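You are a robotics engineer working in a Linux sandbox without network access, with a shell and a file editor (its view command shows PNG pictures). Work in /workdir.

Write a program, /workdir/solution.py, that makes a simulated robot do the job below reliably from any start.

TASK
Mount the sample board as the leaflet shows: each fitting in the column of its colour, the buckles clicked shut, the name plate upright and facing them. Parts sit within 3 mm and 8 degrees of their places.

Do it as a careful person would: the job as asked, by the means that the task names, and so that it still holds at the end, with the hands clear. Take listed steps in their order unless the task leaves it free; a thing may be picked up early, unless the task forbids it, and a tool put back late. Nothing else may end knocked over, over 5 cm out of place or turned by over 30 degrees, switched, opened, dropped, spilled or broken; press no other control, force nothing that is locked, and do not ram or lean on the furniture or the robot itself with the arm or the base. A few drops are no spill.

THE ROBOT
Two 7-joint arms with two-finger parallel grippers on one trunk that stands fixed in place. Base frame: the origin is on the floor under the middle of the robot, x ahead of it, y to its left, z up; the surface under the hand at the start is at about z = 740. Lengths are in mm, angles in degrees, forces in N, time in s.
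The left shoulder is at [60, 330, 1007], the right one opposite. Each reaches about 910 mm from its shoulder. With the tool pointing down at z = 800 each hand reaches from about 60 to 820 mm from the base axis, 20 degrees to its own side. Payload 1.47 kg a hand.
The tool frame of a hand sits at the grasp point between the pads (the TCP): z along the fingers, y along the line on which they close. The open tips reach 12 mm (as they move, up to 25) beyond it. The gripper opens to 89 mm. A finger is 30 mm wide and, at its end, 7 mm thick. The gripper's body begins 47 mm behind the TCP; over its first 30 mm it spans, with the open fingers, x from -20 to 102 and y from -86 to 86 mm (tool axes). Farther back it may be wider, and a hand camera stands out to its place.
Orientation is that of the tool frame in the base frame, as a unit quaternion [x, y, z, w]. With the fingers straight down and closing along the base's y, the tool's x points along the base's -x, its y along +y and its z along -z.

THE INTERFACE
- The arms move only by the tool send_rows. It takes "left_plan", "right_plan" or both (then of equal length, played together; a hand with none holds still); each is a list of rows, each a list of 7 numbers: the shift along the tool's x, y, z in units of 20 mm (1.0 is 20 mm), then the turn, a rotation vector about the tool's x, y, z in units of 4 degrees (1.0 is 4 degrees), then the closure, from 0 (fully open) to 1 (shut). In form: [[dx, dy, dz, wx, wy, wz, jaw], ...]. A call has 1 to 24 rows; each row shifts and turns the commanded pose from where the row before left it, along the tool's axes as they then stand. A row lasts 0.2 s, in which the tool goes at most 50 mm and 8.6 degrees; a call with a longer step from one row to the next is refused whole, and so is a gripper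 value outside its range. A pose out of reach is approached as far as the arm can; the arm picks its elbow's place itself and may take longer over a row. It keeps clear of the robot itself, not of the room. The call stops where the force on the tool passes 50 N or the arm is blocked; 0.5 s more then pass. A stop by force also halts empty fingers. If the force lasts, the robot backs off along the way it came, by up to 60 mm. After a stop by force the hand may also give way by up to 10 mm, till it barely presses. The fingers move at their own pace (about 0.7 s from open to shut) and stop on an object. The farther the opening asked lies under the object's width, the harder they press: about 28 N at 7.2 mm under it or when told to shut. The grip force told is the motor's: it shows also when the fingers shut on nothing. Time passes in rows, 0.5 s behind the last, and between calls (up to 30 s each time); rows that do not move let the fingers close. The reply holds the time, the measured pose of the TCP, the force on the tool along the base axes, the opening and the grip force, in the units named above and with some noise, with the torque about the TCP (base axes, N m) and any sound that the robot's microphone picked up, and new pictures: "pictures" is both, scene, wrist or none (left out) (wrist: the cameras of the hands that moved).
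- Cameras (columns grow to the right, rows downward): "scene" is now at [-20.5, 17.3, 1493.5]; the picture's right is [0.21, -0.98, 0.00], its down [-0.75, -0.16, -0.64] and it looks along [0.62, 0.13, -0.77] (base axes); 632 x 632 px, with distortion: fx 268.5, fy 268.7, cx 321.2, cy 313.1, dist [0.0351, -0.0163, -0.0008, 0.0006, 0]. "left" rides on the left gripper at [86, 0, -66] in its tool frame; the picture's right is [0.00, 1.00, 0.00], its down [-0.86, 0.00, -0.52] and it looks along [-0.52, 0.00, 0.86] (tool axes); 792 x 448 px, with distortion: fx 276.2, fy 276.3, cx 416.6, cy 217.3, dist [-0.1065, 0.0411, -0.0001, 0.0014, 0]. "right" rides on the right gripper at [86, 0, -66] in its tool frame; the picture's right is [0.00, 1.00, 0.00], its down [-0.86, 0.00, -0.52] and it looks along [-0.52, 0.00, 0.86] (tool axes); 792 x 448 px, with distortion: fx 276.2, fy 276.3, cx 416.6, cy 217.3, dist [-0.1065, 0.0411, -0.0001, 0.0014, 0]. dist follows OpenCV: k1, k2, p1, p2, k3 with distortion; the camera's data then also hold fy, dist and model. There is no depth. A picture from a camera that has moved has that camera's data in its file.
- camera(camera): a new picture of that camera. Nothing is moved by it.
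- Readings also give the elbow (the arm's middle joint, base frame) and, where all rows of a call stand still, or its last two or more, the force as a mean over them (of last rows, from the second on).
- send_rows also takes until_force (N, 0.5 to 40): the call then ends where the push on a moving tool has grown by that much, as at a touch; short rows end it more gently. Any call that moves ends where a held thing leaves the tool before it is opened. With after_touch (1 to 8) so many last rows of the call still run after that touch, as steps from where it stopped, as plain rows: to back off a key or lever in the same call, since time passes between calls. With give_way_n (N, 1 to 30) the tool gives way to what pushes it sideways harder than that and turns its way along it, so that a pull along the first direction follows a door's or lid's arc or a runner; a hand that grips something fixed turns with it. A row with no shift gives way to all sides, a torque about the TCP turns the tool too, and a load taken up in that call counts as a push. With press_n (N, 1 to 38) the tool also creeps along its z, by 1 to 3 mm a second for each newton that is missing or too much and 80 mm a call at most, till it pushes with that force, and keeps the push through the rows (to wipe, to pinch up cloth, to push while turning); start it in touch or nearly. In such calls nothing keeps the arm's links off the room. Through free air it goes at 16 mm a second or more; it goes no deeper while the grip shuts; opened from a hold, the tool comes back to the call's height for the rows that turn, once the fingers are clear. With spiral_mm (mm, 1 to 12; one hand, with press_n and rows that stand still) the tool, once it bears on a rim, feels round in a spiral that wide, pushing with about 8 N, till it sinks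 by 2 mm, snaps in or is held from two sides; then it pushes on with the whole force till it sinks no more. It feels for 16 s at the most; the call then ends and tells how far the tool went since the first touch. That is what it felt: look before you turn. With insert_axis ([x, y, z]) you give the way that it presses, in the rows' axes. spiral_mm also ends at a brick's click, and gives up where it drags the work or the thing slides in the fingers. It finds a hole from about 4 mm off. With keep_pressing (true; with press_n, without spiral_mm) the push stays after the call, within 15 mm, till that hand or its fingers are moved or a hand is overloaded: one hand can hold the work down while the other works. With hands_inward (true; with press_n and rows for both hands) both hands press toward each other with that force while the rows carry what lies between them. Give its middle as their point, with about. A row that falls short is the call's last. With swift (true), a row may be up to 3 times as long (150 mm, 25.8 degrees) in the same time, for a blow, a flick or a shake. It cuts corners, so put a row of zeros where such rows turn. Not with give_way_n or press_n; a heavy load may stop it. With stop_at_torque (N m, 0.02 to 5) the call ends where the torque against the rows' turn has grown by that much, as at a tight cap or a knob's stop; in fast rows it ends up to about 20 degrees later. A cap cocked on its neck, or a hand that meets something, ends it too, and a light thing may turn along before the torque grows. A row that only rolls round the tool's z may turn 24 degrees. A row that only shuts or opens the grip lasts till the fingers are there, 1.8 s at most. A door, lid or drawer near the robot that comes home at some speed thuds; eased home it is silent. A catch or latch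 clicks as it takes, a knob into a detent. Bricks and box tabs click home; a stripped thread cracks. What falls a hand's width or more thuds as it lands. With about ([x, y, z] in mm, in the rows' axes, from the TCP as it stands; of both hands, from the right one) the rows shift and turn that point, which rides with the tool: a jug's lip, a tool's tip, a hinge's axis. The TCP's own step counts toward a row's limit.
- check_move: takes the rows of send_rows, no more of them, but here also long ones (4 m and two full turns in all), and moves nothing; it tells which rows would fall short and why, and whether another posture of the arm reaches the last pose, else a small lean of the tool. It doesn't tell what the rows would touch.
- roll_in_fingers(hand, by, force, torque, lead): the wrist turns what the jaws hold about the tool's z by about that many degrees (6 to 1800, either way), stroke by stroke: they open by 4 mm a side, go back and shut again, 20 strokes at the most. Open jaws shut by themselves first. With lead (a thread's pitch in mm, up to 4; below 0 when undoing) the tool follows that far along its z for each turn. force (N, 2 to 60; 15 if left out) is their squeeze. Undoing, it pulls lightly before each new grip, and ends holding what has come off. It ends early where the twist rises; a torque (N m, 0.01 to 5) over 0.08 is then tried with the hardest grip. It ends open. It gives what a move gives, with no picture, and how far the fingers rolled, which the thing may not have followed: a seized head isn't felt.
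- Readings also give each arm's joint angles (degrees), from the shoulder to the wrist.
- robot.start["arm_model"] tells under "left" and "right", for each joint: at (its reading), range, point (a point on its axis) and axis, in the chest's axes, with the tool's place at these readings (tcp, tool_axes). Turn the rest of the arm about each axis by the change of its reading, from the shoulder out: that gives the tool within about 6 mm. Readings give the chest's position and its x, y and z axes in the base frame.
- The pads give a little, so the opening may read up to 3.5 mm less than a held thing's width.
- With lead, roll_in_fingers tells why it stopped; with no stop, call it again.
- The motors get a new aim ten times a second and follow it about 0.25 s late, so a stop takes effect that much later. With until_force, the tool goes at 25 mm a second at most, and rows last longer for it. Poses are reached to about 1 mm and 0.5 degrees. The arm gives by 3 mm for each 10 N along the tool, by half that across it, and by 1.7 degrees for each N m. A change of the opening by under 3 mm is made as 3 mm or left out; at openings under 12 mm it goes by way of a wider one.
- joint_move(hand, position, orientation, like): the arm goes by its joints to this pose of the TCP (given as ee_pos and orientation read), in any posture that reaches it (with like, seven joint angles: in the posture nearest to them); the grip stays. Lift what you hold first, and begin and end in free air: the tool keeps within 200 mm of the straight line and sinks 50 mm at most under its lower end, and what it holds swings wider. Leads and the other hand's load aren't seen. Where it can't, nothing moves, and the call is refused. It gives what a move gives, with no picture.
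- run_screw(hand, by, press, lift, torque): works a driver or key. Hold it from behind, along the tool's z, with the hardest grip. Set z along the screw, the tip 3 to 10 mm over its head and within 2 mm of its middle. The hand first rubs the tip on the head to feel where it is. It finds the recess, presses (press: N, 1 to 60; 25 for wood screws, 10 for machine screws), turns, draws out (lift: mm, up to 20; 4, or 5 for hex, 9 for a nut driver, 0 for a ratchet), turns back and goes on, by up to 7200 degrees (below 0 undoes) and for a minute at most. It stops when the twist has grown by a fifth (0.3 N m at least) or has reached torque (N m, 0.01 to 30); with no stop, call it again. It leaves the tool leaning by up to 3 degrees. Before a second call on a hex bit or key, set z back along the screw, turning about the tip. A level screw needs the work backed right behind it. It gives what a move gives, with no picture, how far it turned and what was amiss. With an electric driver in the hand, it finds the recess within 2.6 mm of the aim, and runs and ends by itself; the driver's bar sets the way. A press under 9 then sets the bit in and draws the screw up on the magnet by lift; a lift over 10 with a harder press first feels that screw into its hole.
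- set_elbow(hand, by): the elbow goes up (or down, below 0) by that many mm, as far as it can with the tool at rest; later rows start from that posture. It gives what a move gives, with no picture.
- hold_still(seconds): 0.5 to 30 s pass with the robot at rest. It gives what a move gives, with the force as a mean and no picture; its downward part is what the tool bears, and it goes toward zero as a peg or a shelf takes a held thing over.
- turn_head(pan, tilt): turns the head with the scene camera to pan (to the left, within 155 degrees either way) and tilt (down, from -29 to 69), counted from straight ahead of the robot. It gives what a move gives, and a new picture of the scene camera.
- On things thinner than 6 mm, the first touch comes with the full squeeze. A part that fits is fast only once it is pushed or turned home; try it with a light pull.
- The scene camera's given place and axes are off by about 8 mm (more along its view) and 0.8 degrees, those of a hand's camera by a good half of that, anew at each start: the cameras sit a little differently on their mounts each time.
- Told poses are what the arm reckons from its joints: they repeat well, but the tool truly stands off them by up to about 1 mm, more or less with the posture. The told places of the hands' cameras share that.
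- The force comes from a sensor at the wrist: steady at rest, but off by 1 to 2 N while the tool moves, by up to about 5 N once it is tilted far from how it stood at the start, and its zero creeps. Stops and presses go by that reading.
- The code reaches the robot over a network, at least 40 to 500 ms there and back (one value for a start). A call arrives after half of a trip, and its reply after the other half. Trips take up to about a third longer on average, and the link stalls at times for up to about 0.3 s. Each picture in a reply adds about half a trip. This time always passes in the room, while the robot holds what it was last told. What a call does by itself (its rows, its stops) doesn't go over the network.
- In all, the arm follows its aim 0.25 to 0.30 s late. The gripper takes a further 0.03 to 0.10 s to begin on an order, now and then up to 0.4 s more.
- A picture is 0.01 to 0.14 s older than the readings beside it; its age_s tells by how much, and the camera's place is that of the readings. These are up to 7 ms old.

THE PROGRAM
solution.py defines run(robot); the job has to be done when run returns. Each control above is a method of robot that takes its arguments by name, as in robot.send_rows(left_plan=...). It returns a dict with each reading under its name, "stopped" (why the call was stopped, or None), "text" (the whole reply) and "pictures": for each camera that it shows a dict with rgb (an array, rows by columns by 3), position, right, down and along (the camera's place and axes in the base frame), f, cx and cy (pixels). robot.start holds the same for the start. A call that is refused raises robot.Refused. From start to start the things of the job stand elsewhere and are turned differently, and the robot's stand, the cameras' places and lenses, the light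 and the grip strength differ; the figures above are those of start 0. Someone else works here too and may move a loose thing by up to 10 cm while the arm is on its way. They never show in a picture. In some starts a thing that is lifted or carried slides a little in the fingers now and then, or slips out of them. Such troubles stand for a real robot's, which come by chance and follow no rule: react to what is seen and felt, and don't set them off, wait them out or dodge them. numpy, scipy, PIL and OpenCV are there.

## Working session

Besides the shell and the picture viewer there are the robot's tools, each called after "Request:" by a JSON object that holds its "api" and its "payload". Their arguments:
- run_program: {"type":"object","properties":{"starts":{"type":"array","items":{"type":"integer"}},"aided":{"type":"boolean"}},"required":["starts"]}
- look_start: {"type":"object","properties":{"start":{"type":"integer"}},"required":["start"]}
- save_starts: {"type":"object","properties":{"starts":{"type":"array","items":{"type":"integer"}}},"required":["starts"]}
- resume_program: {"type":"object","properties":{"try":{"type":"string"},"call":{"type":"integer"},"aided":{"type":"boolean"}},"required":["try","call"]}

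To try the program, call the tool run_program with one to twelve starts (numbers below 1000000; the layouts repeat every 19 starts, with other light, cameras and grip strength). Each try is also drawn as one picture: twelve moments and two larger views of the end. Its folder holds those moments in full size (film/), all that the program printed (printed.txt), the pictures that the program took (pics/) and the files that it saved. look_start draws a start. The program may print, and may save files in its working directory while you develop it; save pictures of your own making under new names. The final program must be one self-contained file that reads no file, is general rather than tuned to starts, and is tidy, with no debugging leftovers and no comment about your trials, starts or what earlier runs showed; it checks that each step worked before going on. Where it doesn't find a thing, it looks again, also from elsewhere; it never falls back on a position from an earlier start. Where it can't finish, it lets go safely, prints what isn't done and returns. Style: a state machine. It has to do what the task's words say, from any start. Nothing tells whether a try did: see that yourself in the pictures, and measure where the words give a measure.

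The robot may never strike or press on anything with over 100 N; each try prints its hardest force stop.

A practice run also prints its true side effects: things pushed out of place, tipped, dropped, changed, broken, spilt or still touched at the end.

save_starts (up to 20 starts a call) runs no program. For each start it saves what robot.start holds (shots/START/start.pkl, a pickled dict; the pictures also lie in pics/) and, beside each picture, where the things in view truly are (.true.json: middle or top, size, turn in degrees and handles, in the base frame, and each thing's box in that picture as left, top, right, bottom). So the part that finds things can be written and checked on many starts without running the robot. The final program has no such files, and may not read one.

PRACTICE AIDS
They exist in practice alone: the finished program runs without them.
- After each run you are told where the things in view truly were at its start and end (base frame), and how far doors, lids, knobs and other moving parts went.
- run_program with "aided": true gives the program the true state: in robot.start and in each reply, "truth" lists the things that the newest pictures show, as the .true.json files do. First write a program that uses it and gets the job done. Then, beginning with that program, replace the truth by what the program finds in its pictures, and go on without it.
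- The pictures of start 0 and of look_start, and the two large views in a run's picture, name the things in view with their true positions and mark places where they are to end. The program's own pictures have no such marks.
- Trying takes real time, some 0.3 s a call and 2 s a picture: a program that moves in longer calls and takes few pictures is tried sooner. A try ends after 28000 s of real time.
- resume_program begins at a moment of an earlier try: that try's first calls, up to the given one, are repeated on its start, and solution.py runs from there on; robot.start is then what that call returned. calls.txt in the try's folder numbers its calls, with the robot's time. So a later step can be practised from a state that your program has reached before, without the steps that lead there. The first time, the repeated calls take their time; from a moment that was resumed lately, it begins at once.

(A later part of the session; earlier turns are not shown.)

```bash
cd /workdir && cat src/e_world.py
```

```text
# ---------------------------------------------------------------- what is known of the table

LEAFLET_HALF_WIDTH, LEAFLET_HEIGHT, LEAFLET_LEAN = 215.0, 270.0, 0.52
ROUND = ('barrel lock', 'cord end')
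LOOKS_LOWER = {'barrel lock': 1.0, 'cord end': 0.2, 'name plate': 0.3}  # for their rounded edges
CELL = 5.0
CELLS = np.dstack(np.meshgrid(np.arange(100, 1150, CELL), np.arange(-950, 950, CELL), [TABLE_Z],
                              indexing='ij')).reshape(210, 380, 3)


class Grip:
    """A way to hold a part: the tool's pose in the part's frame."""

    def __init__(self, yaw, pitch, centre, width, tip_height, cost, rolls, doubt=2.0):
        turn = frame(yaw=yaw, pitch=pitch) @ DOWN
        low_side = np.sign(-turn[2, 0])
        tip = tip_depth(width - 1)
        over_centre = turn[:3, :3] @ (low_side * min(15, abs(pitch) / 2), 0, tip)
        lowest = turn[:3, :3] @ (low_side * 15, 0, tip)
        self.pose = shifted(turn, (centre[0] - over_centre[0], centre[1] - over_centre[1],
                                   tip_height - lowest[2]))
        self.width, self.pitch, self.cost = width, pitch, cost
        self.rolls, self.doubt = rolls, doubt
        self.key = (round(yaw / 15) % 24, pitch)
        self.tips = np.array([(x, y * width / 2, tip) for x in (-15, 15) for y in (-1, 1)])

    def fits(self, opening):
        """Whether the fingers hold the part at this opening."""
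        return -2.5 - self.doubt < opening - self.width < self.doubt

    def settled(self, held):
        """A part's pose in the tool frame once the pads have centred and squared it."""
        planned = inv(self.pose)
        if not self.rolls:
            turn = to_twist(inv(held) @ planned)[5]
            held = held @ frame(yaw=turn)
        return shifted(held, (0, planned[1, 3] - held[1, 3], 0))


def grips_for(kind, shape):
    depth, width, _ = shape.high - shape.low
    along, across = (90, 270), (0, 180)
    every = range(0, 360, 15)
    ways = {'name plate': [(along, (0, y), depth, 14, abs(y) / 5) for y in (0, -20, 20)],
            'barrel lock': [((yaw,), (0, 0), 16, 10, 3 * abs(np.sin(np.radians(yaw)))) for yaw in every],
            'cord end': [(every, (0, 0), 15.7, 1.8, 0)],
            'strap ring': [(across, (-4, 0), width, 1.5, 0), (along, (0, 0), depth, 1.5, 1)],
            'strap slider': [(across, (0, 0), width, 1.5, 1), (along, (0, 0), depth, 1.5, 0)],
            'buckle housing': [(across, (-3, 0), width, 2, 0), (along, (0, 0), depth, 2, 2)],
            'buckle prong': [(across, (-25.5, 0), width - 2, 2, 0)]}[kind]
    grips = [Grip(yaw, pitch, centre, size, tip, cost + 1.5 * abs(pitch), kind in ROUND)
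             for yaws, centre, size, tip, cost in ways for yaw in yaws
             for pitch in (0, -10, 10, -20, 20, -32, 32, -45, 45)]
    return [grip for grip in grips if apply(grip.pose, BODY_CORNERS)[:, 2].min() > 8]


def tumbles_for(kind):
    """The ways in which a part that has fallen may lie, roughly."""
    if kind in ROUND:
        return [frame(pitch=180), frame()] + [frame(yaw=yaw, pitch=pitch) for pitch in (45, 90, 135)
                                              for yaw in range(0, 360, 20)]
    yaws = range(0, 180, 10) if kind == 'name plate' else range(0, 360, 15)
    return [frame(yaw=yaw, pitch=pitch, roll=roll) for yaw in yaws
            for pitch, roll in ((0, 0), (90, 0), (-90, 0), (0, 90))]


def surface_points(outline, heights, spacing=4.0):
    """Points on and within the convex hull of an outline, at each of the heights."""
    hull = cv2.convexHull(np.float32(outline))
    corners = hull[:, 0].astype(float)
    points = [row[:2] for row in edge_samples(corners, 0, 1, 0, spacing)] + list(corners)
    (x0, y0), (x1, y1) = corners.min(0), corners.max(0)
    points += [(x, y) for x in np.arange(x0 + 3, x1, 6) for y in np.arange(y0 + 3, y1, 6)
               if cv2.pointPolygonTest(hull, (float(x), float(y)), False) > 0]
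    return np.array([(*point, z) for point in points for z in heights])


class Part:
    def __init__(self, kind, colour):
        self.kind, self.colour = kind, colour
        self.name = kind if kind == 'name plate' else f'{colour} {kind}'
        self.shape = SHAPES[kind](COLUMNS[colour][0])
        self.place = place_on_board(kind, colour)
        self.grips = grips_for(kind, self.shape)
        self.cloud = surface_points(self.shape.points[:, :2], (self.shape.high[2], 1))
        self.turns = {'cord end': range(0, 360, 15), 'barrel lock': (0, 180),
                      'strap slider': (0, 180)}.get(kind, (0,))
        self.yaws = {'cord end': (0,), 'barrel lock': range(0, 180, 30), 'name plate': range(0, 180, 10),
                     'strap slider': range(0, 180, 12)}.get(kind, range(0, 360, 12))
        self.pose = self.last_seen = None
        self.trust = self.facing = self.top = 0.0
        self.mounted = self.clicked = False

    def locate(self, pose, trust):
        self.pose, self.trust = pose, trust
        self.last_seen, self.top = self.middle, self.outline[:, 2].max()

    def lose(self):
        self.pose, self.trust, self.facing = None, 0.0, 0.0

    @property
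    def front_known(self):
        return self.facing > 0.2 or self.kind not in ('name plate', 'barrel lock')

    @property
    def middle(self):
        return apply(self.pose, self.shape.middle)

    @property
    def outline(self):
        return apply(self.pose, self.shape.points)


def colour_share(view, part, pose):
    """How much of the part's top shows in its colour, or None if it is not all in view."""
    points = apply(pose, part.shape.points)
    box = box_around(view, points, 2)
    if not view.shows(points):
        return None
    top = paint(view, part.shape, pose, box, 1)[..., 0] > 0.5
    return crop(view.classes[part.colour], box)[top].mean() if top.any() else None


def ripple(view, pose, side, z):
    """How unevenly bright a band along one face of the plate is."""
    y, z = np.meshgrid(np.arange(-44, 44.1, 0.5), z + np.arange(-3, 3.1, 0.5))
    pixels = view.project(apply(pose, np.dstack([np.full_like(y, 5 * side), y, z])))
    light = cv2.remap(view.rgb[..., :2].sum(2), pixels.astype(np.float32), None, cv2.INTER_LINEAR)
    light = gaussian_filter1d(light.mean(0) + 1, 1.5)
    return 1.5 * np.median(np.abs(light / gaussian_filter1d(light, 8) - 1))


def read_plate(view, pose):
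    """The plate's pose with its lettering high up at -x, and whether the view shows enough for that."""
    side = np.sign(apply(inv(pose), view.pose[:3, 3])[0])
    face = apply(pose, [(5 * side, y, z) for y, z in rectangle(-44, 44, 8, 24)])
    area = abs(cv2.contourArea(np.float32(view.project(face))))
    if area < 700 or not view.shows(face):
        return pose, 0.0
    high, low = (ripple(view, pose, side, z) for z in (LETTERING_Z, PLATE_HEIGHT - LETTERING_Z))
    note('ripple', high, low, area)
    if 0.025 < max(high, low) < 0.06:
        return pose, 0.0
    if low > max(0.06, 2 * high):
        pose = pose @ frame(z=PLATE_HEIGHT, roll=180)
    return (pose @ frame(yaw=180) if (max(high, low) > 0.04) == (side > 0) else pose), 1.0


def read_lock(view, pose):
    """The lock's pose with its cross hole along x, and how plainly the view shows that."""
    sight = view.pose[:3, 3] - apply(pose, (0, 0, LOCK_HOLE_Z))
    toward = np.degrees(np.arctan2(sight[1], sight[0]))
    upright = frame(*pose[:3, 3], toward)
    angles = np.arange(-66, 66.1, 1.5)
    a, z = np.meshgrid(np.radians(angles), LOCK_HOLE_Z + np.array([-6, -5, -1, 0, 1, 4, 4.5]))
    skin = apply(upright, np.dstack([8 * np.cos(a), 8 * np.sin(a), z]))
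    slant = norm(sight[:2]) / norm(sight)
    plain = slant * resolution(view, pose[:3, 3])
    if slant < 0.35 or plain < 0.4:
        return pose, 0.0
    light = cv2.remap(view.rgb.max(2), view.project(skin).astype(np.float32), None, cv2.INTER_LINEAR)
    dark = gaussian_filter1d(1 - light[2:5].mean(0) / (light[[0, 1, 5, 6]].mean(0) + 1), 4)
    peak = np.argmax(dark)
    if dark[peak] < 0.15:
        return frame(*pose[:3, 3], toward + 90), 0.05 * plain
    weight = np.maximum(dark - dark[peak] / 2, 0) * (np.abs(angles - angles[peak]) < 35)
    aside = np.average(angles, weights=weight)
    return frame(*pose[:3, 3], toward + aside), min(plain, 0.6) * (1.0 if abs(aside) < 40 else 0.3)


class World:
    """The board, the parts and whatever else stands on the table."""

    def __init__(self):
        self.board = None
        self.parts = [Part('name plate', 'orange')]
        self.parts += [Part(kind, colour) for kind in list(SHAPES)[1:] for colour in COLUMNS]
        self.held = None
        self.mat = np.zeros(CELLS.shape[:2], bool)
        self.seen = np.zeros(CELLS.shape[:2], bool)
        self.sharp = np.zeros(CELLS.shape[:2], bool)
        self.leaflet = None
        self.tall = self.clutter = np.zeros((0, 3))
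        self.board_points = np.vstack(
            [surface_points(outline, (height,)) for outline, _, height in holder_outlines()]
            + [np.array(edge_samples(BOARD_OUTLINE, 0, 1, 0, 4))[:, :3]])

    @property
    def tall_things(self):
        return np.vstack([self.tall, self.clutter])

    def on_board(self, point, margin=0.0):
        return np.all(np.abs(apply(inv(self.board), point)[..., :2]) < BOARD_HALF + margin, -1)

    def level(self, point):
        return TABLE_Z + BOARD_THICKNESS * self.on_board(point)

    def target(self, part):
        return self.board @ part.place

    def housing_of(self, plug):
        return next(p for p in self.parts if (p.kind, p.colour) == ('buckle housing', plug.colour))

    def askew(self, part):
        """Whether a part lies other than upright on the table or the board."""
        return part.pose[2, 2] < 0.99 or abs(part.pose[2, 3] - self.level(part.middle)) > 2.5

    def misplacement(self, part):
        """How far (mm, degrees) a part is from its place."""
        if part.pose is None or self.askew(part):
            return np.inf, np.inf
        miss = inv(self.target(part)) @ part.pose
        turn = min(abs(wrap(heading(miss) - turn)) for turn in part.turns)
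        return norm(miss[:3, 3]), turn * (part.kind != 'cord end')

    def in_place(self, part, slack=1.0):
        shift, turn = self.misplacement(part)
        return shift < 2.5 * slack and turn < 5.5 * slack

    def carry_height(self, hanging=35.0):
        """How high the TCP has to be to pass over all parts, with so much hanging under it."""
        top = max(part.top for part in self.parts if part is not self.held)
        return max(CARRY_Z, max(top, TABLE_Z + BOARD_THICKNESS + PLATE_HEIGHT) + hanging + 15)

    def cover_of_parts(self, view, parts, grow):
        return view.cover([p.outline for p in parts if p.pose is not None], grow)

    def scenery(self, without=None):
        """The board and the parts whose poses are known, but for one, as (shape, pose, colour)."""
        known = [p for p in self.parts if p.pose is not None and p is not without]
        return ([(shape, self.board, colour) for shape, colour in BOARD_PIECES]
                + [(p.shape, p.pose, p.colour) for p in sorted(known, key=lambda p: p.middle[2])])

    def backdrop(self, part, pose):
        """The known things (shape, pose) round a part in this pose."""
        middle, reach = apply(pose, part.shape.middle), norm(part.shape.high - part.shape.middle) + 25

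        def near(shape, at):
            local = apply(inv(at), middle)
            return norm(local - np.clip(local, shape.low, shape.high)) < reach

        return [(shape, at) for shape, at, _ in self.scenery(part) if near(shape, at)]

    def markings(self, view):
        """The mask of all on the board that is not its plain field."""
        return (grown(drawn(view, self.scenery()[:len(BOARD_PIECES)], COLUMNS), 3)
                | self.cover_of_parts(view, [p for p in self.parts if p.mounted], 4))

    def map_table(self, view):
        free = ~view.hand_mask(8)
        shown = view.lookup(free, CELLS, False) & (resolution(view, CELLS) > 0.3)
        shown &= (CELLS - view.pose[:3, 3]) @ view.pose[:3, 2] > 0.5 * norm(CELLS - view.pose[:3, 3], axis=-1)
        mat = cv2.morphologyEx(view.classes['mat'].astype(np.uint8), cv2.MORPH_OPEN, np.ones((3, 3), np.uint8))
        self.mat |= shown & (view.lookup(mat, CELLS) > 0)
        self.seen |= shown
        self.sharp |= shown & (resolution(view, CELLS) > 0.75)

    def table_top(self):
        """The mask of the table's cells."""
        _, labels, stats, _ = cv2.connectedComponentsWithStats(
            cv2.morphologyEx(self.mat.astype(np.uint8), cv2.MORPH_OPEN, np.ones((5, 5), np.uint8)))
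        top = np.zeros(self.mat.shape, np.uint8)
        if len(stats) > 1:
            biggest = (labels == 1 + np.argmax(stats[1:, 4])).astype(np.uint8)
            cv2.fillConvexPoly(top, cv2.convexHull(cv2.findNonZero(biggest)), 1)
        return top > 0

    def find_leaflet(self):
        """Finds the leaflet's lower edge: a straight end of the mat, with mat on both sides."""
        state = np.where(self.mat, -1.0, 1.0) * self.seen * ~self.on_board(CELLS, 3)
        half = int(LEAFLET_HALF_WIDTH / CELL)
        kernel = np.zeros((9, 2 * half + 13), np.float32)
        kernel[:4, 6:-6], kernel[5:, 6:-6] = -1, 1
        kernel[5:, :5] = kernel[5:, -5:] = -4
        best = (0.0, None)
        for yaw in np.arange(-40, 40.1, 1.0):
            x, y = np.meshgrid(np.arange(100, 450, CELL), np.arange(-600, 600, CELL), indexing='ij')
            axes = self.board @ frame(yaw=yaw)
            spots = apply(axes, np.dstack([x, y, 0 * x]))
            cells = ((spots[..., 1::-1] - CELLS[0, 0, 1::-1]) / CELL).astype(np.float32)
            fit = cv2.filter2D(cv2.remap(state.astype(np.float32), cells, None, cv2.INTER_LINEAR), -1,
                               kernel / np.abs(kernel).sum(), borderType=cv2.BORDER_CONSTANT)
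            index = np.unravel_index(np.argmax(fit), fit.shape)
            if fit[index] > best[0]:
                best = (fit[index], frame(*spots[index][:2], TABLE_Z, heading(axes)))
        if best[0] > 0.5:
            self.leaflet = best[1]
            y, z = np.meshgrid(np.linspace(-1, 1, 55) * LEAFLET_HALF_WIDTH, np.arange(0, LEAFLET_HEIGHT + 1, 9))
            front = np.c_[z.ravel() * LEAFLET_LEAN, y.ravel(), z.ravel()]
            ends = front[np.abs(front[:, 1]) == LEAFLET_HALF_WIDTH]
            back = ends * (-1, 1, 1) + (2 * LEAFLET_HEIGHT * LEAFLET_LEAN, 0, 0)
            self.tall = apply(self.leaflet, np.vstack([front, back]))
        return best[0]

    def find_clutter(self):
        """Marks what else stands on the table, and the walls that may stand around it."""
        top = self.table_top()
        odd = ~grown(~top, 2) & self.seen & ~self.mat & ~self.on_board(CELLS, 15)
        for part in self.parts:
            if part.pose is not None:
                odd &= norm(CELLS[..., :2] - part.middle[:2], axis=-1) > norm(part.shape.high[:2]) + 10
        if self.leaflet is not None:
            local = apply(inv(self.leaflet), CELLS)
            odd &= (local[..., 0] < -10) | (np.abs(local[..., 1]) > LEAFLET_HALF_WIDTH + 60)
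        odd = cv2.morphologyEx(odd.astype(np.uint8), cv2.MORPH_OPEN, np.ones((7, 7), np.uint8)) > 0
        sides = CELLS[..., 0] > CELLS[top][:, 0].min() + 50
        outside, inside = grown(top, 9) & ~grown(top, 8), grown(~top, 6) & ~grown(~top, 5)
        self.clutter = np.vstack([CELLS[odd | outside & sides][::3] + (0, 0, 100)]
                                 + [CELLS[inside & sides][::3] + (0, 0, z) for z in (250, 350)])

    def obstacles(self, without):
        """Points on the board and on the parts, but for one."""
        return np.vstack([apply(self.board, self.board_points)]
                         + [apply(p.pose, p.cloud) for p in self.parts
                            if p.pose is not None and p is not without])

    def refine(self, view, part, pose, rounds=4):
        """Fits an upright part that lies about at pose; returns the pose and the fit's score."""
        freedoms = ON_A_LEVEL[:2] if part.kind in ROUND else ON_A_LEVEL
        sag = LOOKS_LOWER.get(part.kind, 0.6)
        pose, score = fit_shape([view], part.shape, raised(pose, -sag), freedoms,
                                self.backdrop(part, pose), rounds)
        return raised(pose, sag), score

    def sight_board(self, view, hidden):
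        """The board's pose as this view has it, or None. Follows the board if it has slid."""
        hidden = hidden | view.hand_mask(6) | self.cover_of_parts(view, self.parts, 4)
        board, share = fit_board(view, self.board, hidden, (6, 4, 2.5, 1.5), (1.0, 0.15))
        if share < 0.55:
            yaws = heading(self.board) + np.arange(-20, 21, 2)
            rough, _ = spot_board(view, self.board[2, 3], self.board[:2, 3], 110, yaws, 0.7)
            board, share = fit_board(view, rough, hidden, (10, 7, 4, 2.5, 1.5), (3.0, 0.4))
        note('board', difference(board, self.board), share)
        if share < 0.4:
            return None
        level = frame(*board[:2, 3], self.board[2, 3], heading(board))
        slid = difference(level, self.board)
        if norm(slid[:2]) > 1.8 or abs(slid[5]) > 0.4:
            for part in self.parts:
                if part.pose is not None and self.on_board(part.middle):
                    part.locate(level @ inv(self.board) @ part.pose, part.trust)
            self.board = level
        return board

    def line_up(self, view):
        """Moves a view's camera so that the board shows in it where it is known to be."""
        board = self.sight_board(view, False)
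        if board is not None:
            view.pose = self.board @ inv(board) @ view.pose

    def record(self, view, part, pose, trust):
        """Notes where a part lies, and which way it faces as far as that shows."""
        before = pose if part.pose is None else part.pose
        turned = abs(wrap(2 * (heading(pose) - heading(before)))) > 10 and part.kind == 'name plate'
        if turned or part.pose is None or norm(before[:3, 3] - pose[:3, 3]) > 4:
            part.facing = 0.0
        if part.kind == 'name plate':
            read, plain = read_plate(view, pose)
            pose = read if plain else turned_like(pose, before)
            part.facing = max(part.facing, plain)
        elif part.kind == 'barrel lock':
            read, plain = read_lock(view, pose)
            pose = turned_like(read, before) if plain >= part.facing else frame(*pose[:3, 3], heading(before))
            part.facing = max(part.facing, plain)
        part.locate(pose, trust)

    def track(self, view, part):
        """Looks for a part where it was; true if it is there."""
        pose, score = self.refine(view, part, part.pose, 6)
        share = colour_share(view, part, pose)
        note('track', part.name, difference(pose, part.pose), score, share)
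        if score < 0.85 - 0.35 * self.on_board(pose[:3, 3]) or (share or 0) < 0.5 \
                or norm(difference(pose, part.pose)[:3]) > 6:
            return False
        self.record(view, part, pose, resolution(view, pose[:3, 3]))
        return True

    def revisit(self, view, part):
        """Takes in a view that is aimed at one part."""
        if view.shows(part.outline):
            if not self.track(view, part):
                part.lose()
            self.observe(view, None if part.pose is None else part)

    def strays(self, view, part):
        """The places at which a view shows a part's colour though nothing known is there."""
        known = grown(drawn(view, self.scenery(part), [part.colour]), 3) | view.hand_mask(6)
        known |= view.cover([self.tall] * (self.leaflet is not None))
        mask = cv2.morphologyEx((view.classes[part.colour] & ~known).astype(np.uint8), cv2.MORPH_OPEN,
                                np.ones((3, 3), np.uint8)) > 0
        count, labels = cv2.connectedComponents(grown(mask, 4).astype(np.uint8))
        table, spots = self.table_top(), []
        for index in range(1, count):
            pixels = np.argwhere(mask & (labels == index))[:, ::-1]
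            spot = view.at_height(pixels.mean(0), TABLE_Z + 8)[0]
            spot = view.at_height(pixels.mean(0), self.level(spot) + 8)[0]
            cell = np.clip(np.rint((spot - CELLS[0, 0])[:2] / CELL), 0, np.array(table.shape) - 1).astype(int)
            sharpness = resolution(view, spot)
            if table[tuple(cell)] and sharpness > 0.55 and 20 < len(pixels) / sharpness ** 2 < 6000:
                spots.append(spot)
        return spots

    def pin_down(self, views, part, spot):
        """The score and the pose of the part's best fit, in any posture, to what is near spot."""
        weights = [evidence(view, part.colour, self.scenery(part)) for view in views]
        guesses = guess_poses(views, weights, part.shape, tumbles_for(part.kind), spot, self.level(spot))
        fits, tried = [], []
        for _, pose in guesses:
            points = apply(pose, part.shape.points)
            if len(fits) < 4 and all(norm(points[:, None] - other, axis=-1).min(1).mean() > 1 for other in tried):
                tried.append(points)
                pose, score = fit_shape(views, part.shape, pose, np.eye(6), self.backdrop(part, pose), 7)
                backing = support(views, weights, part.shape, pose)
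                fits.append((score * (backing > 20), backing, pose))
        most = max(backing for _, backing, _ in fits)
        score, _, pose = max(fits, key=lambda fit: fit[0] + 0.1 * fit[1] / (abs(most) + 1))
        note('pinned', part.name, spot, score, most, pose)
        return score, pose

    def accept(self, views, part, pose):
        """Notes a pose that was fitted in any posture."""
        part.lose()
        if pose[2, 2] < 0 and part.kind not in ROUND:
            pose = pose @ frame(z=part.shape.high[2], roll=180)
        middle = apply(pose, part.shape.middle)
        level = self.level(middle)
        if pose[2, 2] > np.cos(np.radians(15 if part.kind in ROUND else 4)) and abs(pose[2, 3] - level) < 2.5:
            pose = frame(*middle[:2], level, heading(pose)) @ frame(*-part.shape.middle[:2])
        part.locate(pose, 2.0)
        for view in views:
            if not self.askew(part):
                self.record(view, part, part.pose, 2.0)
            elif part.kind == 'name plate':
                part.locate(read_plate(view, part.pose)[0], 2.0)
        for view in views:
            self.observe(view, part)

    def observe(self, view, sure=None):
        """Brings the loose parts' poses up to date from a view, but for the one that is sure."""
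        fixed = [p for p in self.parts if p.pose is not None and (p is sure or self.askew(p))]
        loose = [p for p in self.parts if not p.mounted and p is not self.held and p not in fixed]
        for part in loose:
            if part.pose is not None and resolution(view, part.middle) > 0.6:
                share = colour_share(view, part, part.pose)
                if share is not None and share < 0.1 and not self.hidden(view, part):
                    part.lose()
        ignore = self.markings(view) | self.cover_of_parts(view, fixed, 3)
        for blob in find_blobs(view, ignore):
            spot = view.at_height(blob.centre, TABLE_Z + 12)[0]
            parts = [p for p in loose if p.colour == blob.colour]
            if parts and resolution(view, spot) > 0.55:
                self.explain(blob, parts, spot)

    def hidden(self, view, part):
        """Whether the leaflet or the plate may stand between the camera and a part."""
        bodies = [self.tall] if len(self.tall) else []
        bodies += [p.outline for p in self.parts[:1] if p.pose is not None and p is not part]
        return view.lookup(view.cover(bodies, 2), [part.middle], False)[0]

    def explain(self, blob, parts, spot):
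        view = blob.view
        sharpness = resolution(view, spot)
        here = [p for p in parts if p.pose is not None
                and norm(view.project(p.middle) - blob.centre) < 10 * sharpness]
        for part in here:
            if part.trust > 0.9 * sharpness and blob.match(part.shape, part.pose, 2)[0] > 0.93:
                return self.record(view, part, part.pose, part.trust)
        trials = identify(blob, [(p.shape, np.eye(4), p.yaws) for p in parts], self.level(spot))
        scores = []
        for i in np.argsort([-score for score, _ in trials])[:2]:
            score, pose = trials[i]
            if score > 0.7 and score > max(trial[0] for trial in trials) - 0.06:
                pose, _ = self.refine(view, parts[i], pose, 3)
                scores.append((blob.match(parts[i].shape, pose, 1)[0], parts[i], pose))
        scores.sort(key=lambda entry: -entry[0])
        if not scores or scores[0][0] < 0.88:
            return None
        score, part, pose = scores[0]
        lead = score - scores[1][0] if len(scores) > 1 else 0.06
        trust = sharpness * np.clip(lead / 0.03, 0.3, 1) * np.clip((score - 0.86) / 0.08, 0.3, 1)
        if trust > max([p.trust for p in here if p is not part] + [0.8 * part.trust]):
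            for other in here:
                if other is not part:
                    other.lose()
            self.record(view, part, pose, trust)
        return None


def clearance(tool, opening, points, load=None):
    """The least distance from the gripper and its load (points in the tool frame) to those
    points that are higher than its tips."""
    points = points[norm(points[:, :2] - tool[:2, 3], axis=1) < 330]
    tips = apply(tool, [(x, 0, tip_depth(opening)) for x in (-15, 15)])[:, 2].min()
    local = apply(inv(tool), points[points[:, 2] > tips - 0.5])
    local = local[(np.abs(local[:, 0] - 25) < 120) & (np.abs(local[:, 1]) < 120)]
    if not len(local):
        return 30.0
    boxes = finger_boxes(opening) + BODY_BOXES
    if load is not None:
        boxes.append(np.c_[load.min(0), load.max(0)].ravel())
    boxes = np.array(boxes)[:, None]
    gaps = np.maximum(np.maximum(boxes[..., ::2] - local, local - boxes[..., 1::2]), 0)
    return min(30.0, np.sqrt((gaps ** 2).sum(-1).min()))
```

```bash
cd /workdir && cat src/d_hand.py src/z_debug.py dev/inject.py dev/sumr.sh dev/ed.py dev/lg.py
```

```text
# ---------------------------------------------------------------- the hands

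DOWN = np.diag([-1.0, 1.0, -1.0, 1.0])
WRIST_BEHIND, WRIST_ASIDE, ARM_LENGTH = 246.8, 76.0, 645.0
CARRY_Z = 845.0
RESTING_PLACE = np.array([310.0, 400.0, 950.0])


def split_turn(pose):
    """A tool's orientation as a yaw and a lean (a rotation vector) off straight down."""
    turn = Rotation.from_matrix((pose @ DOWN)[:3, :3])
    _, _, z, w = turn.as_quat()
    yaw = np.degrees(2 * np.arctan2(z, w))
    return yaw, (Rotation.from_euler('z', -yaw, degrees=True) * turn).as_rotvec(degrees=True)


class Hand:
    """One arm with its gripper and camera. Its poses are the told ones shifted by offset,
    which puts the table at TABLE_Z and makes both arms agree."""

    def __init__(self, robot, name, readings):
        self.robot, self.name, self.readings = robot, name, readings
        self.side = 1 if name == 'left' else -1
        self.model = robot.start['arm_model'][name]
        self.chest = np.array(robot.start['chest position'], float)
        self.offset = np.zeros(3)
        self.jaw = 0.0
        self.aim = self.tool
        self.first_picture = robot.start['pictures'][name]
        self.camera = inv(self.tool) @ told_pose(self.first_picture)
        self.load = None
        self.parked = False
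        self.heard = ''

    @property
    def tool(self):
        pose = np.eye(4)
        pose[:3, :3] = Rotation.from_quat(self.readings[self.name + '_orientation']).as_matrix()
        pose[:3, 3] = self.readings[self.name + '_ee_pos']
        return shifted(pose, self.offset)

    @property
    def opening(self):
        return self.readings[self.name + '_width']

    @property
    def force(self):
        return np.array(self.readings[self.name + '_contact_force'])

    @property
    def shoulder(self):
        return self.chest + self.model['point'][0] + self.offset

    def azimuth(self, point):
        return np.degrees(np.arctan2(point[1] - self.shoulder[1], point[0] - self.shoulder[0]))

    def winding(self, pose):
        """How far the last joint stands from its end, about."""
        return (self.side * (split_turn(pose)[0] - self.azimuth(pose[:3, 3])) + 7) % 360 - 7

    def downward(self, point, winding):
        return frame(*point, self.azimuth(point) + self.side * winding) @ DOWN

    def spare_reach(self, pose):
        offset = pose[:3, 3] - WRIST_BEHIND * pose[:3, 2] - self.shoulder
        along = offset @ pose[:3, 2]
        return ARM_LENGTH - np.hypot(norm(offset - along * pose[:3, 2]) - WRIST_ASIDE, along)

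    def reaches(self, pose):
        lean = norm(split_turn(pose)[1])
        return (self.spare_reach(pose) >= 0 and 6 + lean / 3 <= self.winding(pose) <= 340 - lean / 3
                and norm((pose[:3, 3] - WRIST_BEHIND * pose[:3, 2] - self.shoulder)[:2]) > 195
                and self.side * pose[1, 3] > -240
                and norm(pose[:2, 3] - RESTING_PLACE[:2] * (1, -self.side)) > 230
                and (lean < 25 or self.joints_allow(pose)))

    def joints_allow(self, pose):
        joints, (low, high) = self.posture(pose), np.array(self.model['range']).T
        return (norm(difference(self.kinematics(joints)[0], pose)) < 1
                and np.all((joints > low + 8) & (joints < high - 8)))

    def within_reach(self, pose):
        """The pose, drawn toward the shoulder as far as it has to be."""
        inward = (self.shoulder - pose[:3, 3]) * (1, 1, 0)
        for _ in range(200):
            if self.spare_reach(pose) >= 0:
                break
            pose = shifted(pose, 2 * inward / norm(inward))
        return pose

    def line(self, start, goal, step=40.0, turn=8.0):
        """Poses on the straight way, which turn the wrist the way that it can."""
        yaws = [self.azimuth(p[:3, 3]) + self.side * self.winding(p) for p in (start, goal)]
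        leans = [split_turn(p)[1] for p in (start, goal)]
        count = int(np.ceil(max(norm(goal[:3, 3] - start[:3, 3]) / step, 1e-3,
                                (abs(yaws[1] - yaws[0]) + norm(leans[1] - leans[0])) / turn)))
        return [frame(*(start[:3, 3] + t * (goal[:3, 3] - start[:3, 3])), np.interp(t, (0, 1), yaws))
                @ from_twist(np.r_[0, 0, 0, leans[0] + t * (leans[1] - leans[0])]) @ DOWN
                for t in np.arange(1, count + 1) / count]

    def through(self, start, waypoints, step=40.0):
        return [pose for a, b in zip([start] + waypoints, waypoints) for pose in self.line(a, b, step)]

    def take(self, reply):
        self.readings.update({key: value for key, value in reply.items() if key != 'pictures'})
        self.heard += str(reply.get('heard', ''))
        return reply

    def follow(self, poses, **options):
        """Sends the poses as rows. Returns why the robot stopped, or None."""
        self.parked = False
        for first in range(0, len(poses), 24):
            stations = [self.aim] + poses[first:first + 24]
            rows = [(to_twist(inv(a) @ b) / np.repeat((20, 4), 3)).tolist() + [float(self.jaw)]
                    for a, b in zip(stations, stations[1:])]
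            reply = self.take(self.robot.send_rows(**{self.name + '_plan': rows}, **options))
            if reply['stopped']:
                self.aim = self.nearest_station(stations)
                return reply['stopped']
            self.aim = stations[-1]
        return None

    def nearest_station(self, stations):
        """The pose on the way through the stations that the tool got to."""
        tool, best = self.tool, []
        for a, b in zip(stations, stations[1:]):
            scale = np.repeat((1, 3), 3)
            step, done = difference(b, a), difference(tool, a) * scale
            part = np.clip(done @ (step * scale) / (norm(step * scale) ** 2 + 1e-9), 0, 1)
            best.append((norm(done - part * step * scale), nudged(a, part * step)))
        off, pose = min(best, key=lambda entry: entry[0])
        return pose if off < 3 else tool

    def go(self, *waypoints):
        """Moves through free air; true if the tool got there."""
        poses = [self.aim] + self.through(self.aim, list(waypoints))
        if self.follow(poses[1:]):
            passed = np.argmin([norm(difference(pose, self.tool)) for pose in poses])
            self.follow(self.line(self.aim, poses[max(0, passed - 1)]))
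            return False
        for _ in range(3):
            miss = difference(self.aim, self.tool)
            if norm(miss[:3]) < 2.5 and norm(miss[3:]) < 1.5:
                return True
            self.follow([self.aim])
        self.swing(self.tool)
        return False

    def feel(self, shift, force, step):
        """Moves straight till the push grows by force; true if something stopped it."""
        count = int(np.ceil(norm(shift) / step)) or 1
        poses = [shifted(self.aim, np.array(shift) * (i + 1) / count) for i in range(count)]
        return self.follow(poses, until_force=force) is not None

    def set_opening(self, width):
        self.jaw = float(np.clip(1 - width / JAW_SPAN, 0, 1))
        self.follow([self.aim])

    def view_of(self, picture):
        return View(picture, self.tool @ self.camera, self.tool, self.opening)

    def would_see(self, tool, points):
        """Whether the points would be well in view from this pose, with open jaws."""
        view = View(self.first_picture, tool @ self.camera, tool)
        return view.shows(points, 8) and np.all(np.abs(view.project(points)[:, 0] - view.centre[0]) < 260)

    def correct(self, shift):
        self.offset = self.offset + shift
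        self.aim = shifted(self.aim, shift)

    def look(self):
        """A picture with the arm at rest."""
        rows = [[0.0] * 6 + [self.jaw]]
        reply = self.take(self.robot.send_rows(**{self.name + '_plan': rows}, pictures='wrist'))
        return self.view_of(reply['pictures'][self.name])

    def kinematics(self, joints):
        """The tool's pose at these joint angles, and its twist for a degree of each joint."""
        pose, pivots, axes = frame(*self.chest + self.offset), [], []
        for point, axis, angle in zip(np.array(self.model['point']), np.array(self.model['axis']),
                                      np.asarray(joints) - self.model['at']):
            pivots.append(apply(pose, point))
            axes.append(pose[:3, :3] @ axis)
            turn = from_twist(np.r_[0, 0, 0, axis / norm(axis) * angle])
            pose = pose @ shifted(turn, point - apply(turn, point))
        end = frame(*self.model['tcp'])
        end[:3, :3] = np.array(self.model['tool_axes']).T
        tool = pose @ end
        return tool, np.c_[np.radians(np.cross(axes, tool[:3, 3] - pivots)), axes].T

    def posture(self, pose):
        """The joint angles for a pose, with the elbow upright over the line to the tool."""
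        joints = np.array([-self.side * self.azimuth(pose[:3, 3]), 10, 0, 110, 0, 60,
                           self.winding(pose) - 178])
        for _ in range(30):
            tool, slopes = self.kinematics(joints)
            slopes[:, 2] = 0
            step = np.linalg.lstsq(slopes, difference(pose, tool), rcond=1e-4)[0]
            joints += step * min(1, 20 / (norm(step) + 1e-9))
            if norm(step) < 0.02:
                break
        return joints

    def arc(self, start, goal):
        """The poses that a swing passes."""
        a, b = self.posture(start), self.posture(goal)
        count = int(max(np.abs(b - a) / (3, 4, 4, 5, 8, 8, 15))) + 2
        return [self.kinematics(joints)[0] for joints in np.linspace(a, b, count)]

    def legs(self, start, goal, depth=3):
        """Poses to swing through so that the tool doesn't sag on its way to goal."""
        arc, floor = self.arc(start, goal), min(start[2, 3], goal[2, 3])
        if not depth or min(pose[2, 3] for pose in arc) > floor - 10:
            return [goal]
        middle = arc[len(arc) // 2]
        middle = self.within_reach(raised(middle, floor + 8 - middle[2, 3]))
        return self.legs(start, middle, depth - 1) + self.legs(middle, goal, depth - 1)

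    def swing(self, goal):
        """Goes to a pose by the joints; true if the tool got there."""
        self.parked = False
        try:
            reply = self.take(self.robot.joint_move(
                hand=self.name, position=(goal[:3, 3] - self.offset).tolist(),
                orientation=Rotation.from_matrix(goal[:3, :3]).as_quat().tolist(),
                like=self.posture(goal).tolist()))
        except self.robot.Refused:
            note('REFUSED')
            return self.follow(self.line(self.aim, goal)) is None
        self.aim = self.tool if reply['stopped'] else goal
        return not reply['stopped']

    def resting_pose(self):
        return self.downward(RESTING_PLACE * (1, self.side, 1), 20)


import pickle, time, traceback
np.set_printoptions(precision=2, suppress=True, linewidth=220)
LOG = {'views': [], 'notes': []}
def note(*a):
    print('   ', *[np.round(to_twist(x), 2) if isinstance(x, np.ndarray) and x.shape == (4, 4) else round(float(x), 3) if isinstance(x, (float, np.floating)) else x for x in a])
class Spy:
    def __init__(s, r): s.r = r; s.start = r.start; s.Refused = r.Refused; s.n = 0; s.truth = None
    def __getattr__(s, k):
        def call(**kw):
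            s.n += 1; rep = getattr(s.r, k)(**kw)
            if rep.get('truth'): s.truth = rep['truth']
            st = rep.get('stopped')
            LOG.setdefault('calls',{})[s.n]=(k,kw,{a:b for a,b in rep.items() if a not in ('pictures','truth','text')})
            if st and 'as much as was asked' not in st: print('    STOP', s.n, k, st[:260])
            if 'fell short' in rep.get('text', '') or 'out of reach' in rep.get('text', ''): print('    SHORT', s.n, rep['text'][:300])
            if rep.get('heard'): print('    SOUND', s.n, rep['heard'])
            return rep
        return call
_look = Hand.look
def _dlook(self):
    v = _look(self); J = JOB
    LOG['views'].append(dict(call=self.robot.n, hand=self.name, state=J.state_name, pose=v.pose, tool=v.tool, opening=v.opening, board=J.world.board,
        part=J.part.name if J.part else None, held=J.held if J.world.held else None, truth=self.robot.truth,
        parts={p.name: (p.pose, p.mounted) for p in J.world.parts}))
    return v
Hand.look = _dlook
def snapshot(J):
    w=J.world
    return dict(board=w.board, leaflet=w.leaflet, tall=w.tall.astype('f'), clutter=w.clutter.astype('f'), maps=[np.packbits(m) for m in (w.mat,w.seen,w.sharp)],
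        parts=[{k:v for k,v in p.__dict__.items() if k not in ('shape','grips','cloud','place','turns','yaws')} for p in w.parts],
        hands=[dict(offset=h.offset,camera=h.camera,jaw=h.jaw,aim=h.aim,parked=h.parked) for h in J.hands],
        start={k:J.robot.start[k] for k in ('arm_model','chest position')})
def restore(J,S):
    w=J.world; w.board,w.leaflet,w.tall,w.clutter=S['board'],S['leaflet'],S['tall'],S['clutter']
    w.mat,w.seen,w.sharp=[np.unpackbits(m)[:w.mat.size].reshape(w.mat.shape)>0 for m in S['maps']]
    for p,d in zip(w.parts,S['parts']):
        p.__dict__.update(d)
        if p.pose is not None: p.locate(p.pose,p.trust)
    for h,d in zip(J.hands,S['hands']): h.__dict__.update(d)
def run(robot):
    global JOB
    robot = Spy(robot)
    if SNAP: robot.start=dict(robot.start,**SNAP['start'],pictures={n:dict(position=(0,0,0),right=(1,0,0),down=(0,1,0),along=(0,0,1),rgb=np.zeros((448,792,3),'u1'),f=276.2,cx=416.6,cy=217.3,dist=[-0.1065,0.0411,0,0,0]) for n in ('left','right')}); robot.n=SNAP['call']
    J = JOB = Job(robot); state = J.clear_arms; LOG['snaps']={}
    if SNAP: restore(J,SNAP); state=J.choose
    try:
        if SETUP: state=SETUP(J) or state
        while state:
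            J.state_name = state.__name__; t0 = time.process_time(); n0 = robot.n
            if J.state_name=='choose':
                LOG['snaps'][n0]=dict(snapshot(J),call=n0)
            nxt = state(); R = J.hands[0].readings
            h = J.move.hand if J.move else J.hands[0]
            if J.state_name != 'choose':
                print(f"[{n0}-{robot.n}] t={R['time_s']:.0f} cpu={time.process_time()-t0:.1f} {J.state_name} {J.part.name if J.part else ''} {h.name} J={np.round(R[h.name+'_joint angles']).astype(int).tolist()}")
            if J.state_name == 'approach' and J.move:
                m = J.move; note('plan', 'mounts' if m.mounts else f'RELAY {m.goal[:3,3]}', 'cost', m.cost, 'gripyaw', m.grip.key[0]*15, 'pitch', m.grip.pitch, 'open', m.opening, 'facing', J.part.facing, None if J.part.pose is None else J.part.pose)
            if J.state_name == 'survey':
                note('board', J.world.board, 'leaflet', J.world.leaflet, 'clutter', len(J.world.clutter))
                for hd in J.hands: note(hd.name, hd.camera, hd.offset)
                for p in J.world.parts: note(p.name, None if p.pose is None else np.r_[p.pose[:3, 3], heading(p.pose)], p.trust, p.facing)
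                LOG['maps'] = (J.world.mat.copy(), J.world.seen.copy(), J.world.clutter, J.world.tall)
            if STOP_AT and STOP_AT(J): break
            state = nxt
    except Exception:
        print(traceback.format_exc())
    pickle.dump(LOG, open('log.pkl', 'wb'))
SNAP = SETUP = None
STOP_AT = None
_carry = Job.carry
_rng = np.random.default_rng(SEED)
def carry(J):
    i = J.world.parts.index(J.part)
    if i not in DROPS or not J.move.mounts: return _carry(J)
    DROPS.remove(i); hand = J.move.hand
    J.rise(hand, CARRY_Z)
    goal = J.move.goal @ inv(J.held); goal = hand.within_reach(raised(goal, CARRY_Z - goal[2,3]))
    way = J.planner.route(hand, goal)
    arc = [p for a, b in zip([hand.aim] + way, way) for p in hand.arc(a, b)]
    k = min(int(_rng.uniform(0, 1) * len(arc)), len(arc) - 2)
    at = hand.within_reach(raised(arc[k], CARRY_Z - arc[k][2,3]))
    d = (arc[k+1] - arc[k])[:3,3] * (1,1,0); d /= norm(d) + 1e-9; v = _rng.uniform(3, 25)
    if clearance(shifted(at, d*v*4), 89, J.world.tall) < 25: v = 0
    J.travel(hand, at)
    rows = [(at[:3,:3].T @ d * v/20).tolist() + [0,0,0, 1.0 if n < 1 else 1 - (J.move.grip.width+14)/JAW_SPAN] for n in range(4)]
    hand.take(hand.robot.send_rows(**{hand.name+'_plan': rows})); hand.aim = hand.tool; hand.jaw = 1.0
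    hand.follow([hand.aim]*3); print('INJECTED', J.part.name, hand.tool[:3,3], v)
    return J.dropped
Job.carry = carry
#!/bin/bash
# usage: sumr.sh rundir
for d in "$@"; do f=$d/printed.txt
echo "== $d"; grep "STOP\|SHORT\|SOUND\|REFUSED\|search \|RELAY\|slipped\|put_aside\|regroup\|Traceback\|Error\|mounted\|failed\|pinned\|INJECTED" $f | grep -v "SOUND.*snap" | cut -c1-170
echo "pecks: $(grep -c seated $f) approaches: $(grep -c '] t=.* approach' $f) grasps: $(grep -c '] t=.* grasp' $f) slid: $(grep -c 'slid ' $f) snaps: $(grep -c 'SOUND.*snap' $f) last: $(grep '] t=' $f | tail -1 | cut -c1-40)"; done
def sub(f,a,b):
    f='/workdir/src/'+{'a':'a_shapes','b':'b_vision','c':'c_find','d':'d_hand','e':'e_world','f':'f_plan','g':'g_job','z':'z_debug'}[f]+'.py'
    s=open(f).read(); assert s.count(a)==1,(f,s.count(a),a); open(f,'w').write(s.replace(a,b))
def between(f,a,b,new):
    f='/workdir/src/'+{'a':'a_shapes','b':'b_vision','c':'c_find','d':'d_hand','e':'e_world','f':'f_plan','g':'g_job','z':'z_debug'}[f]+'.py'
    s=open(f).read(); assert s.count(a)==1,(f,s.count(a),a); i=s.index(a); j=s.index(b,i+1) if b else len(s); open(f,'w').write(s[:i]+new+s[j:])
import sys,glob,json,pickle,time
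exec(''.join(open(f).read() for f in sorted(glob.glob('/workdir/src/[a-g]_*.py'))))
np.set_printoptions(precision=2,suppress=True,linewidth=200)
def note(*a): print(*a)
def rundir(n):
    n=str(n); r,_,s=n.partition('.')
    return glob.glob(f'/workdir/runs/{int(r):03d}_start'+(s or '*'))[0]
def loadlog(n):
    L=pickle.load(open(rundir(n)+'/log.pkl','rb'))
    fs=[f[:-4] for f in glob.glob(rundir(n)+'/pics/*.png') if '/000_' not in f and 'scene' not in f]
    fs.sort(key=lambda f:int(f.split('/')[-1].split('_')[0]))
    for e,f in zip(L['views'],fs[max(0,len(fs)-len(L['views'])):]): e['file']=f
    return L
def getview(e):
    b=e['file']
    p=json.load(open(b+'.json')); p['rgb']=cv2.imread(b+'.png')[...,::-1]
    return View(p,e['pose'] if 'pose' in e else e['told']@e['mount'],e['tool'],e['opening'])
W0=World(); PART={p.name:p for p in W0.parts}
def truth(e,name):
    t=[t for t in e['truth'] or [] if t['name']==name]
    return (t[0]['centre'],t[0].get('yaw'),t[0].get('tilt')) if t else None
def overlay(v,things,c,half=60,z=3,label=''):
    c=np.clip(np.array(c).astype(int),half,v.size-half); box=np.r_[c-half,c+half]
    big=cv2.resize(crop(v.rgb,box),None,fx=z,fy=z,interpolation=cv2.INTER_CUBIC)
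    v2=View.__new__(View); v2.__dict__.update(v.__dict__); v2.focal=v.focal*z; v2.centre=(v.centre+.5)*z-.5
    for (S,P),col in zip(things,[(0,255,255),(255,0,0),(0,255,0),(255,255,0)]):
        s=paint(v2,S,P,box*z,1)[...,:3]@np.float32([1,.6,.3]); e=cv2.Laplacian(s,cv2.CV_32F)<-0.2
        big[e]=big[e]*0.45+np.array(col)*0.55
    big=np.ascontiguousarray(np.clip(big,0,255).astype(np.uint8)); cv2.putText(big,label,(2,12),0,0.45,(255,255,0),1)
    return big
def sheet(tiles,cols=4,out='v/a.png'):
    tiles=list(tiles)
    while len(tiles)%cols: tiles.append(tiles[0]*0)
    cv2.imwrite('/workdir/'+out,np.vstack([np.hstack(tiles[i:i+cols]) for i in range(0,len(tiles),cols)])[...,::-1])
```

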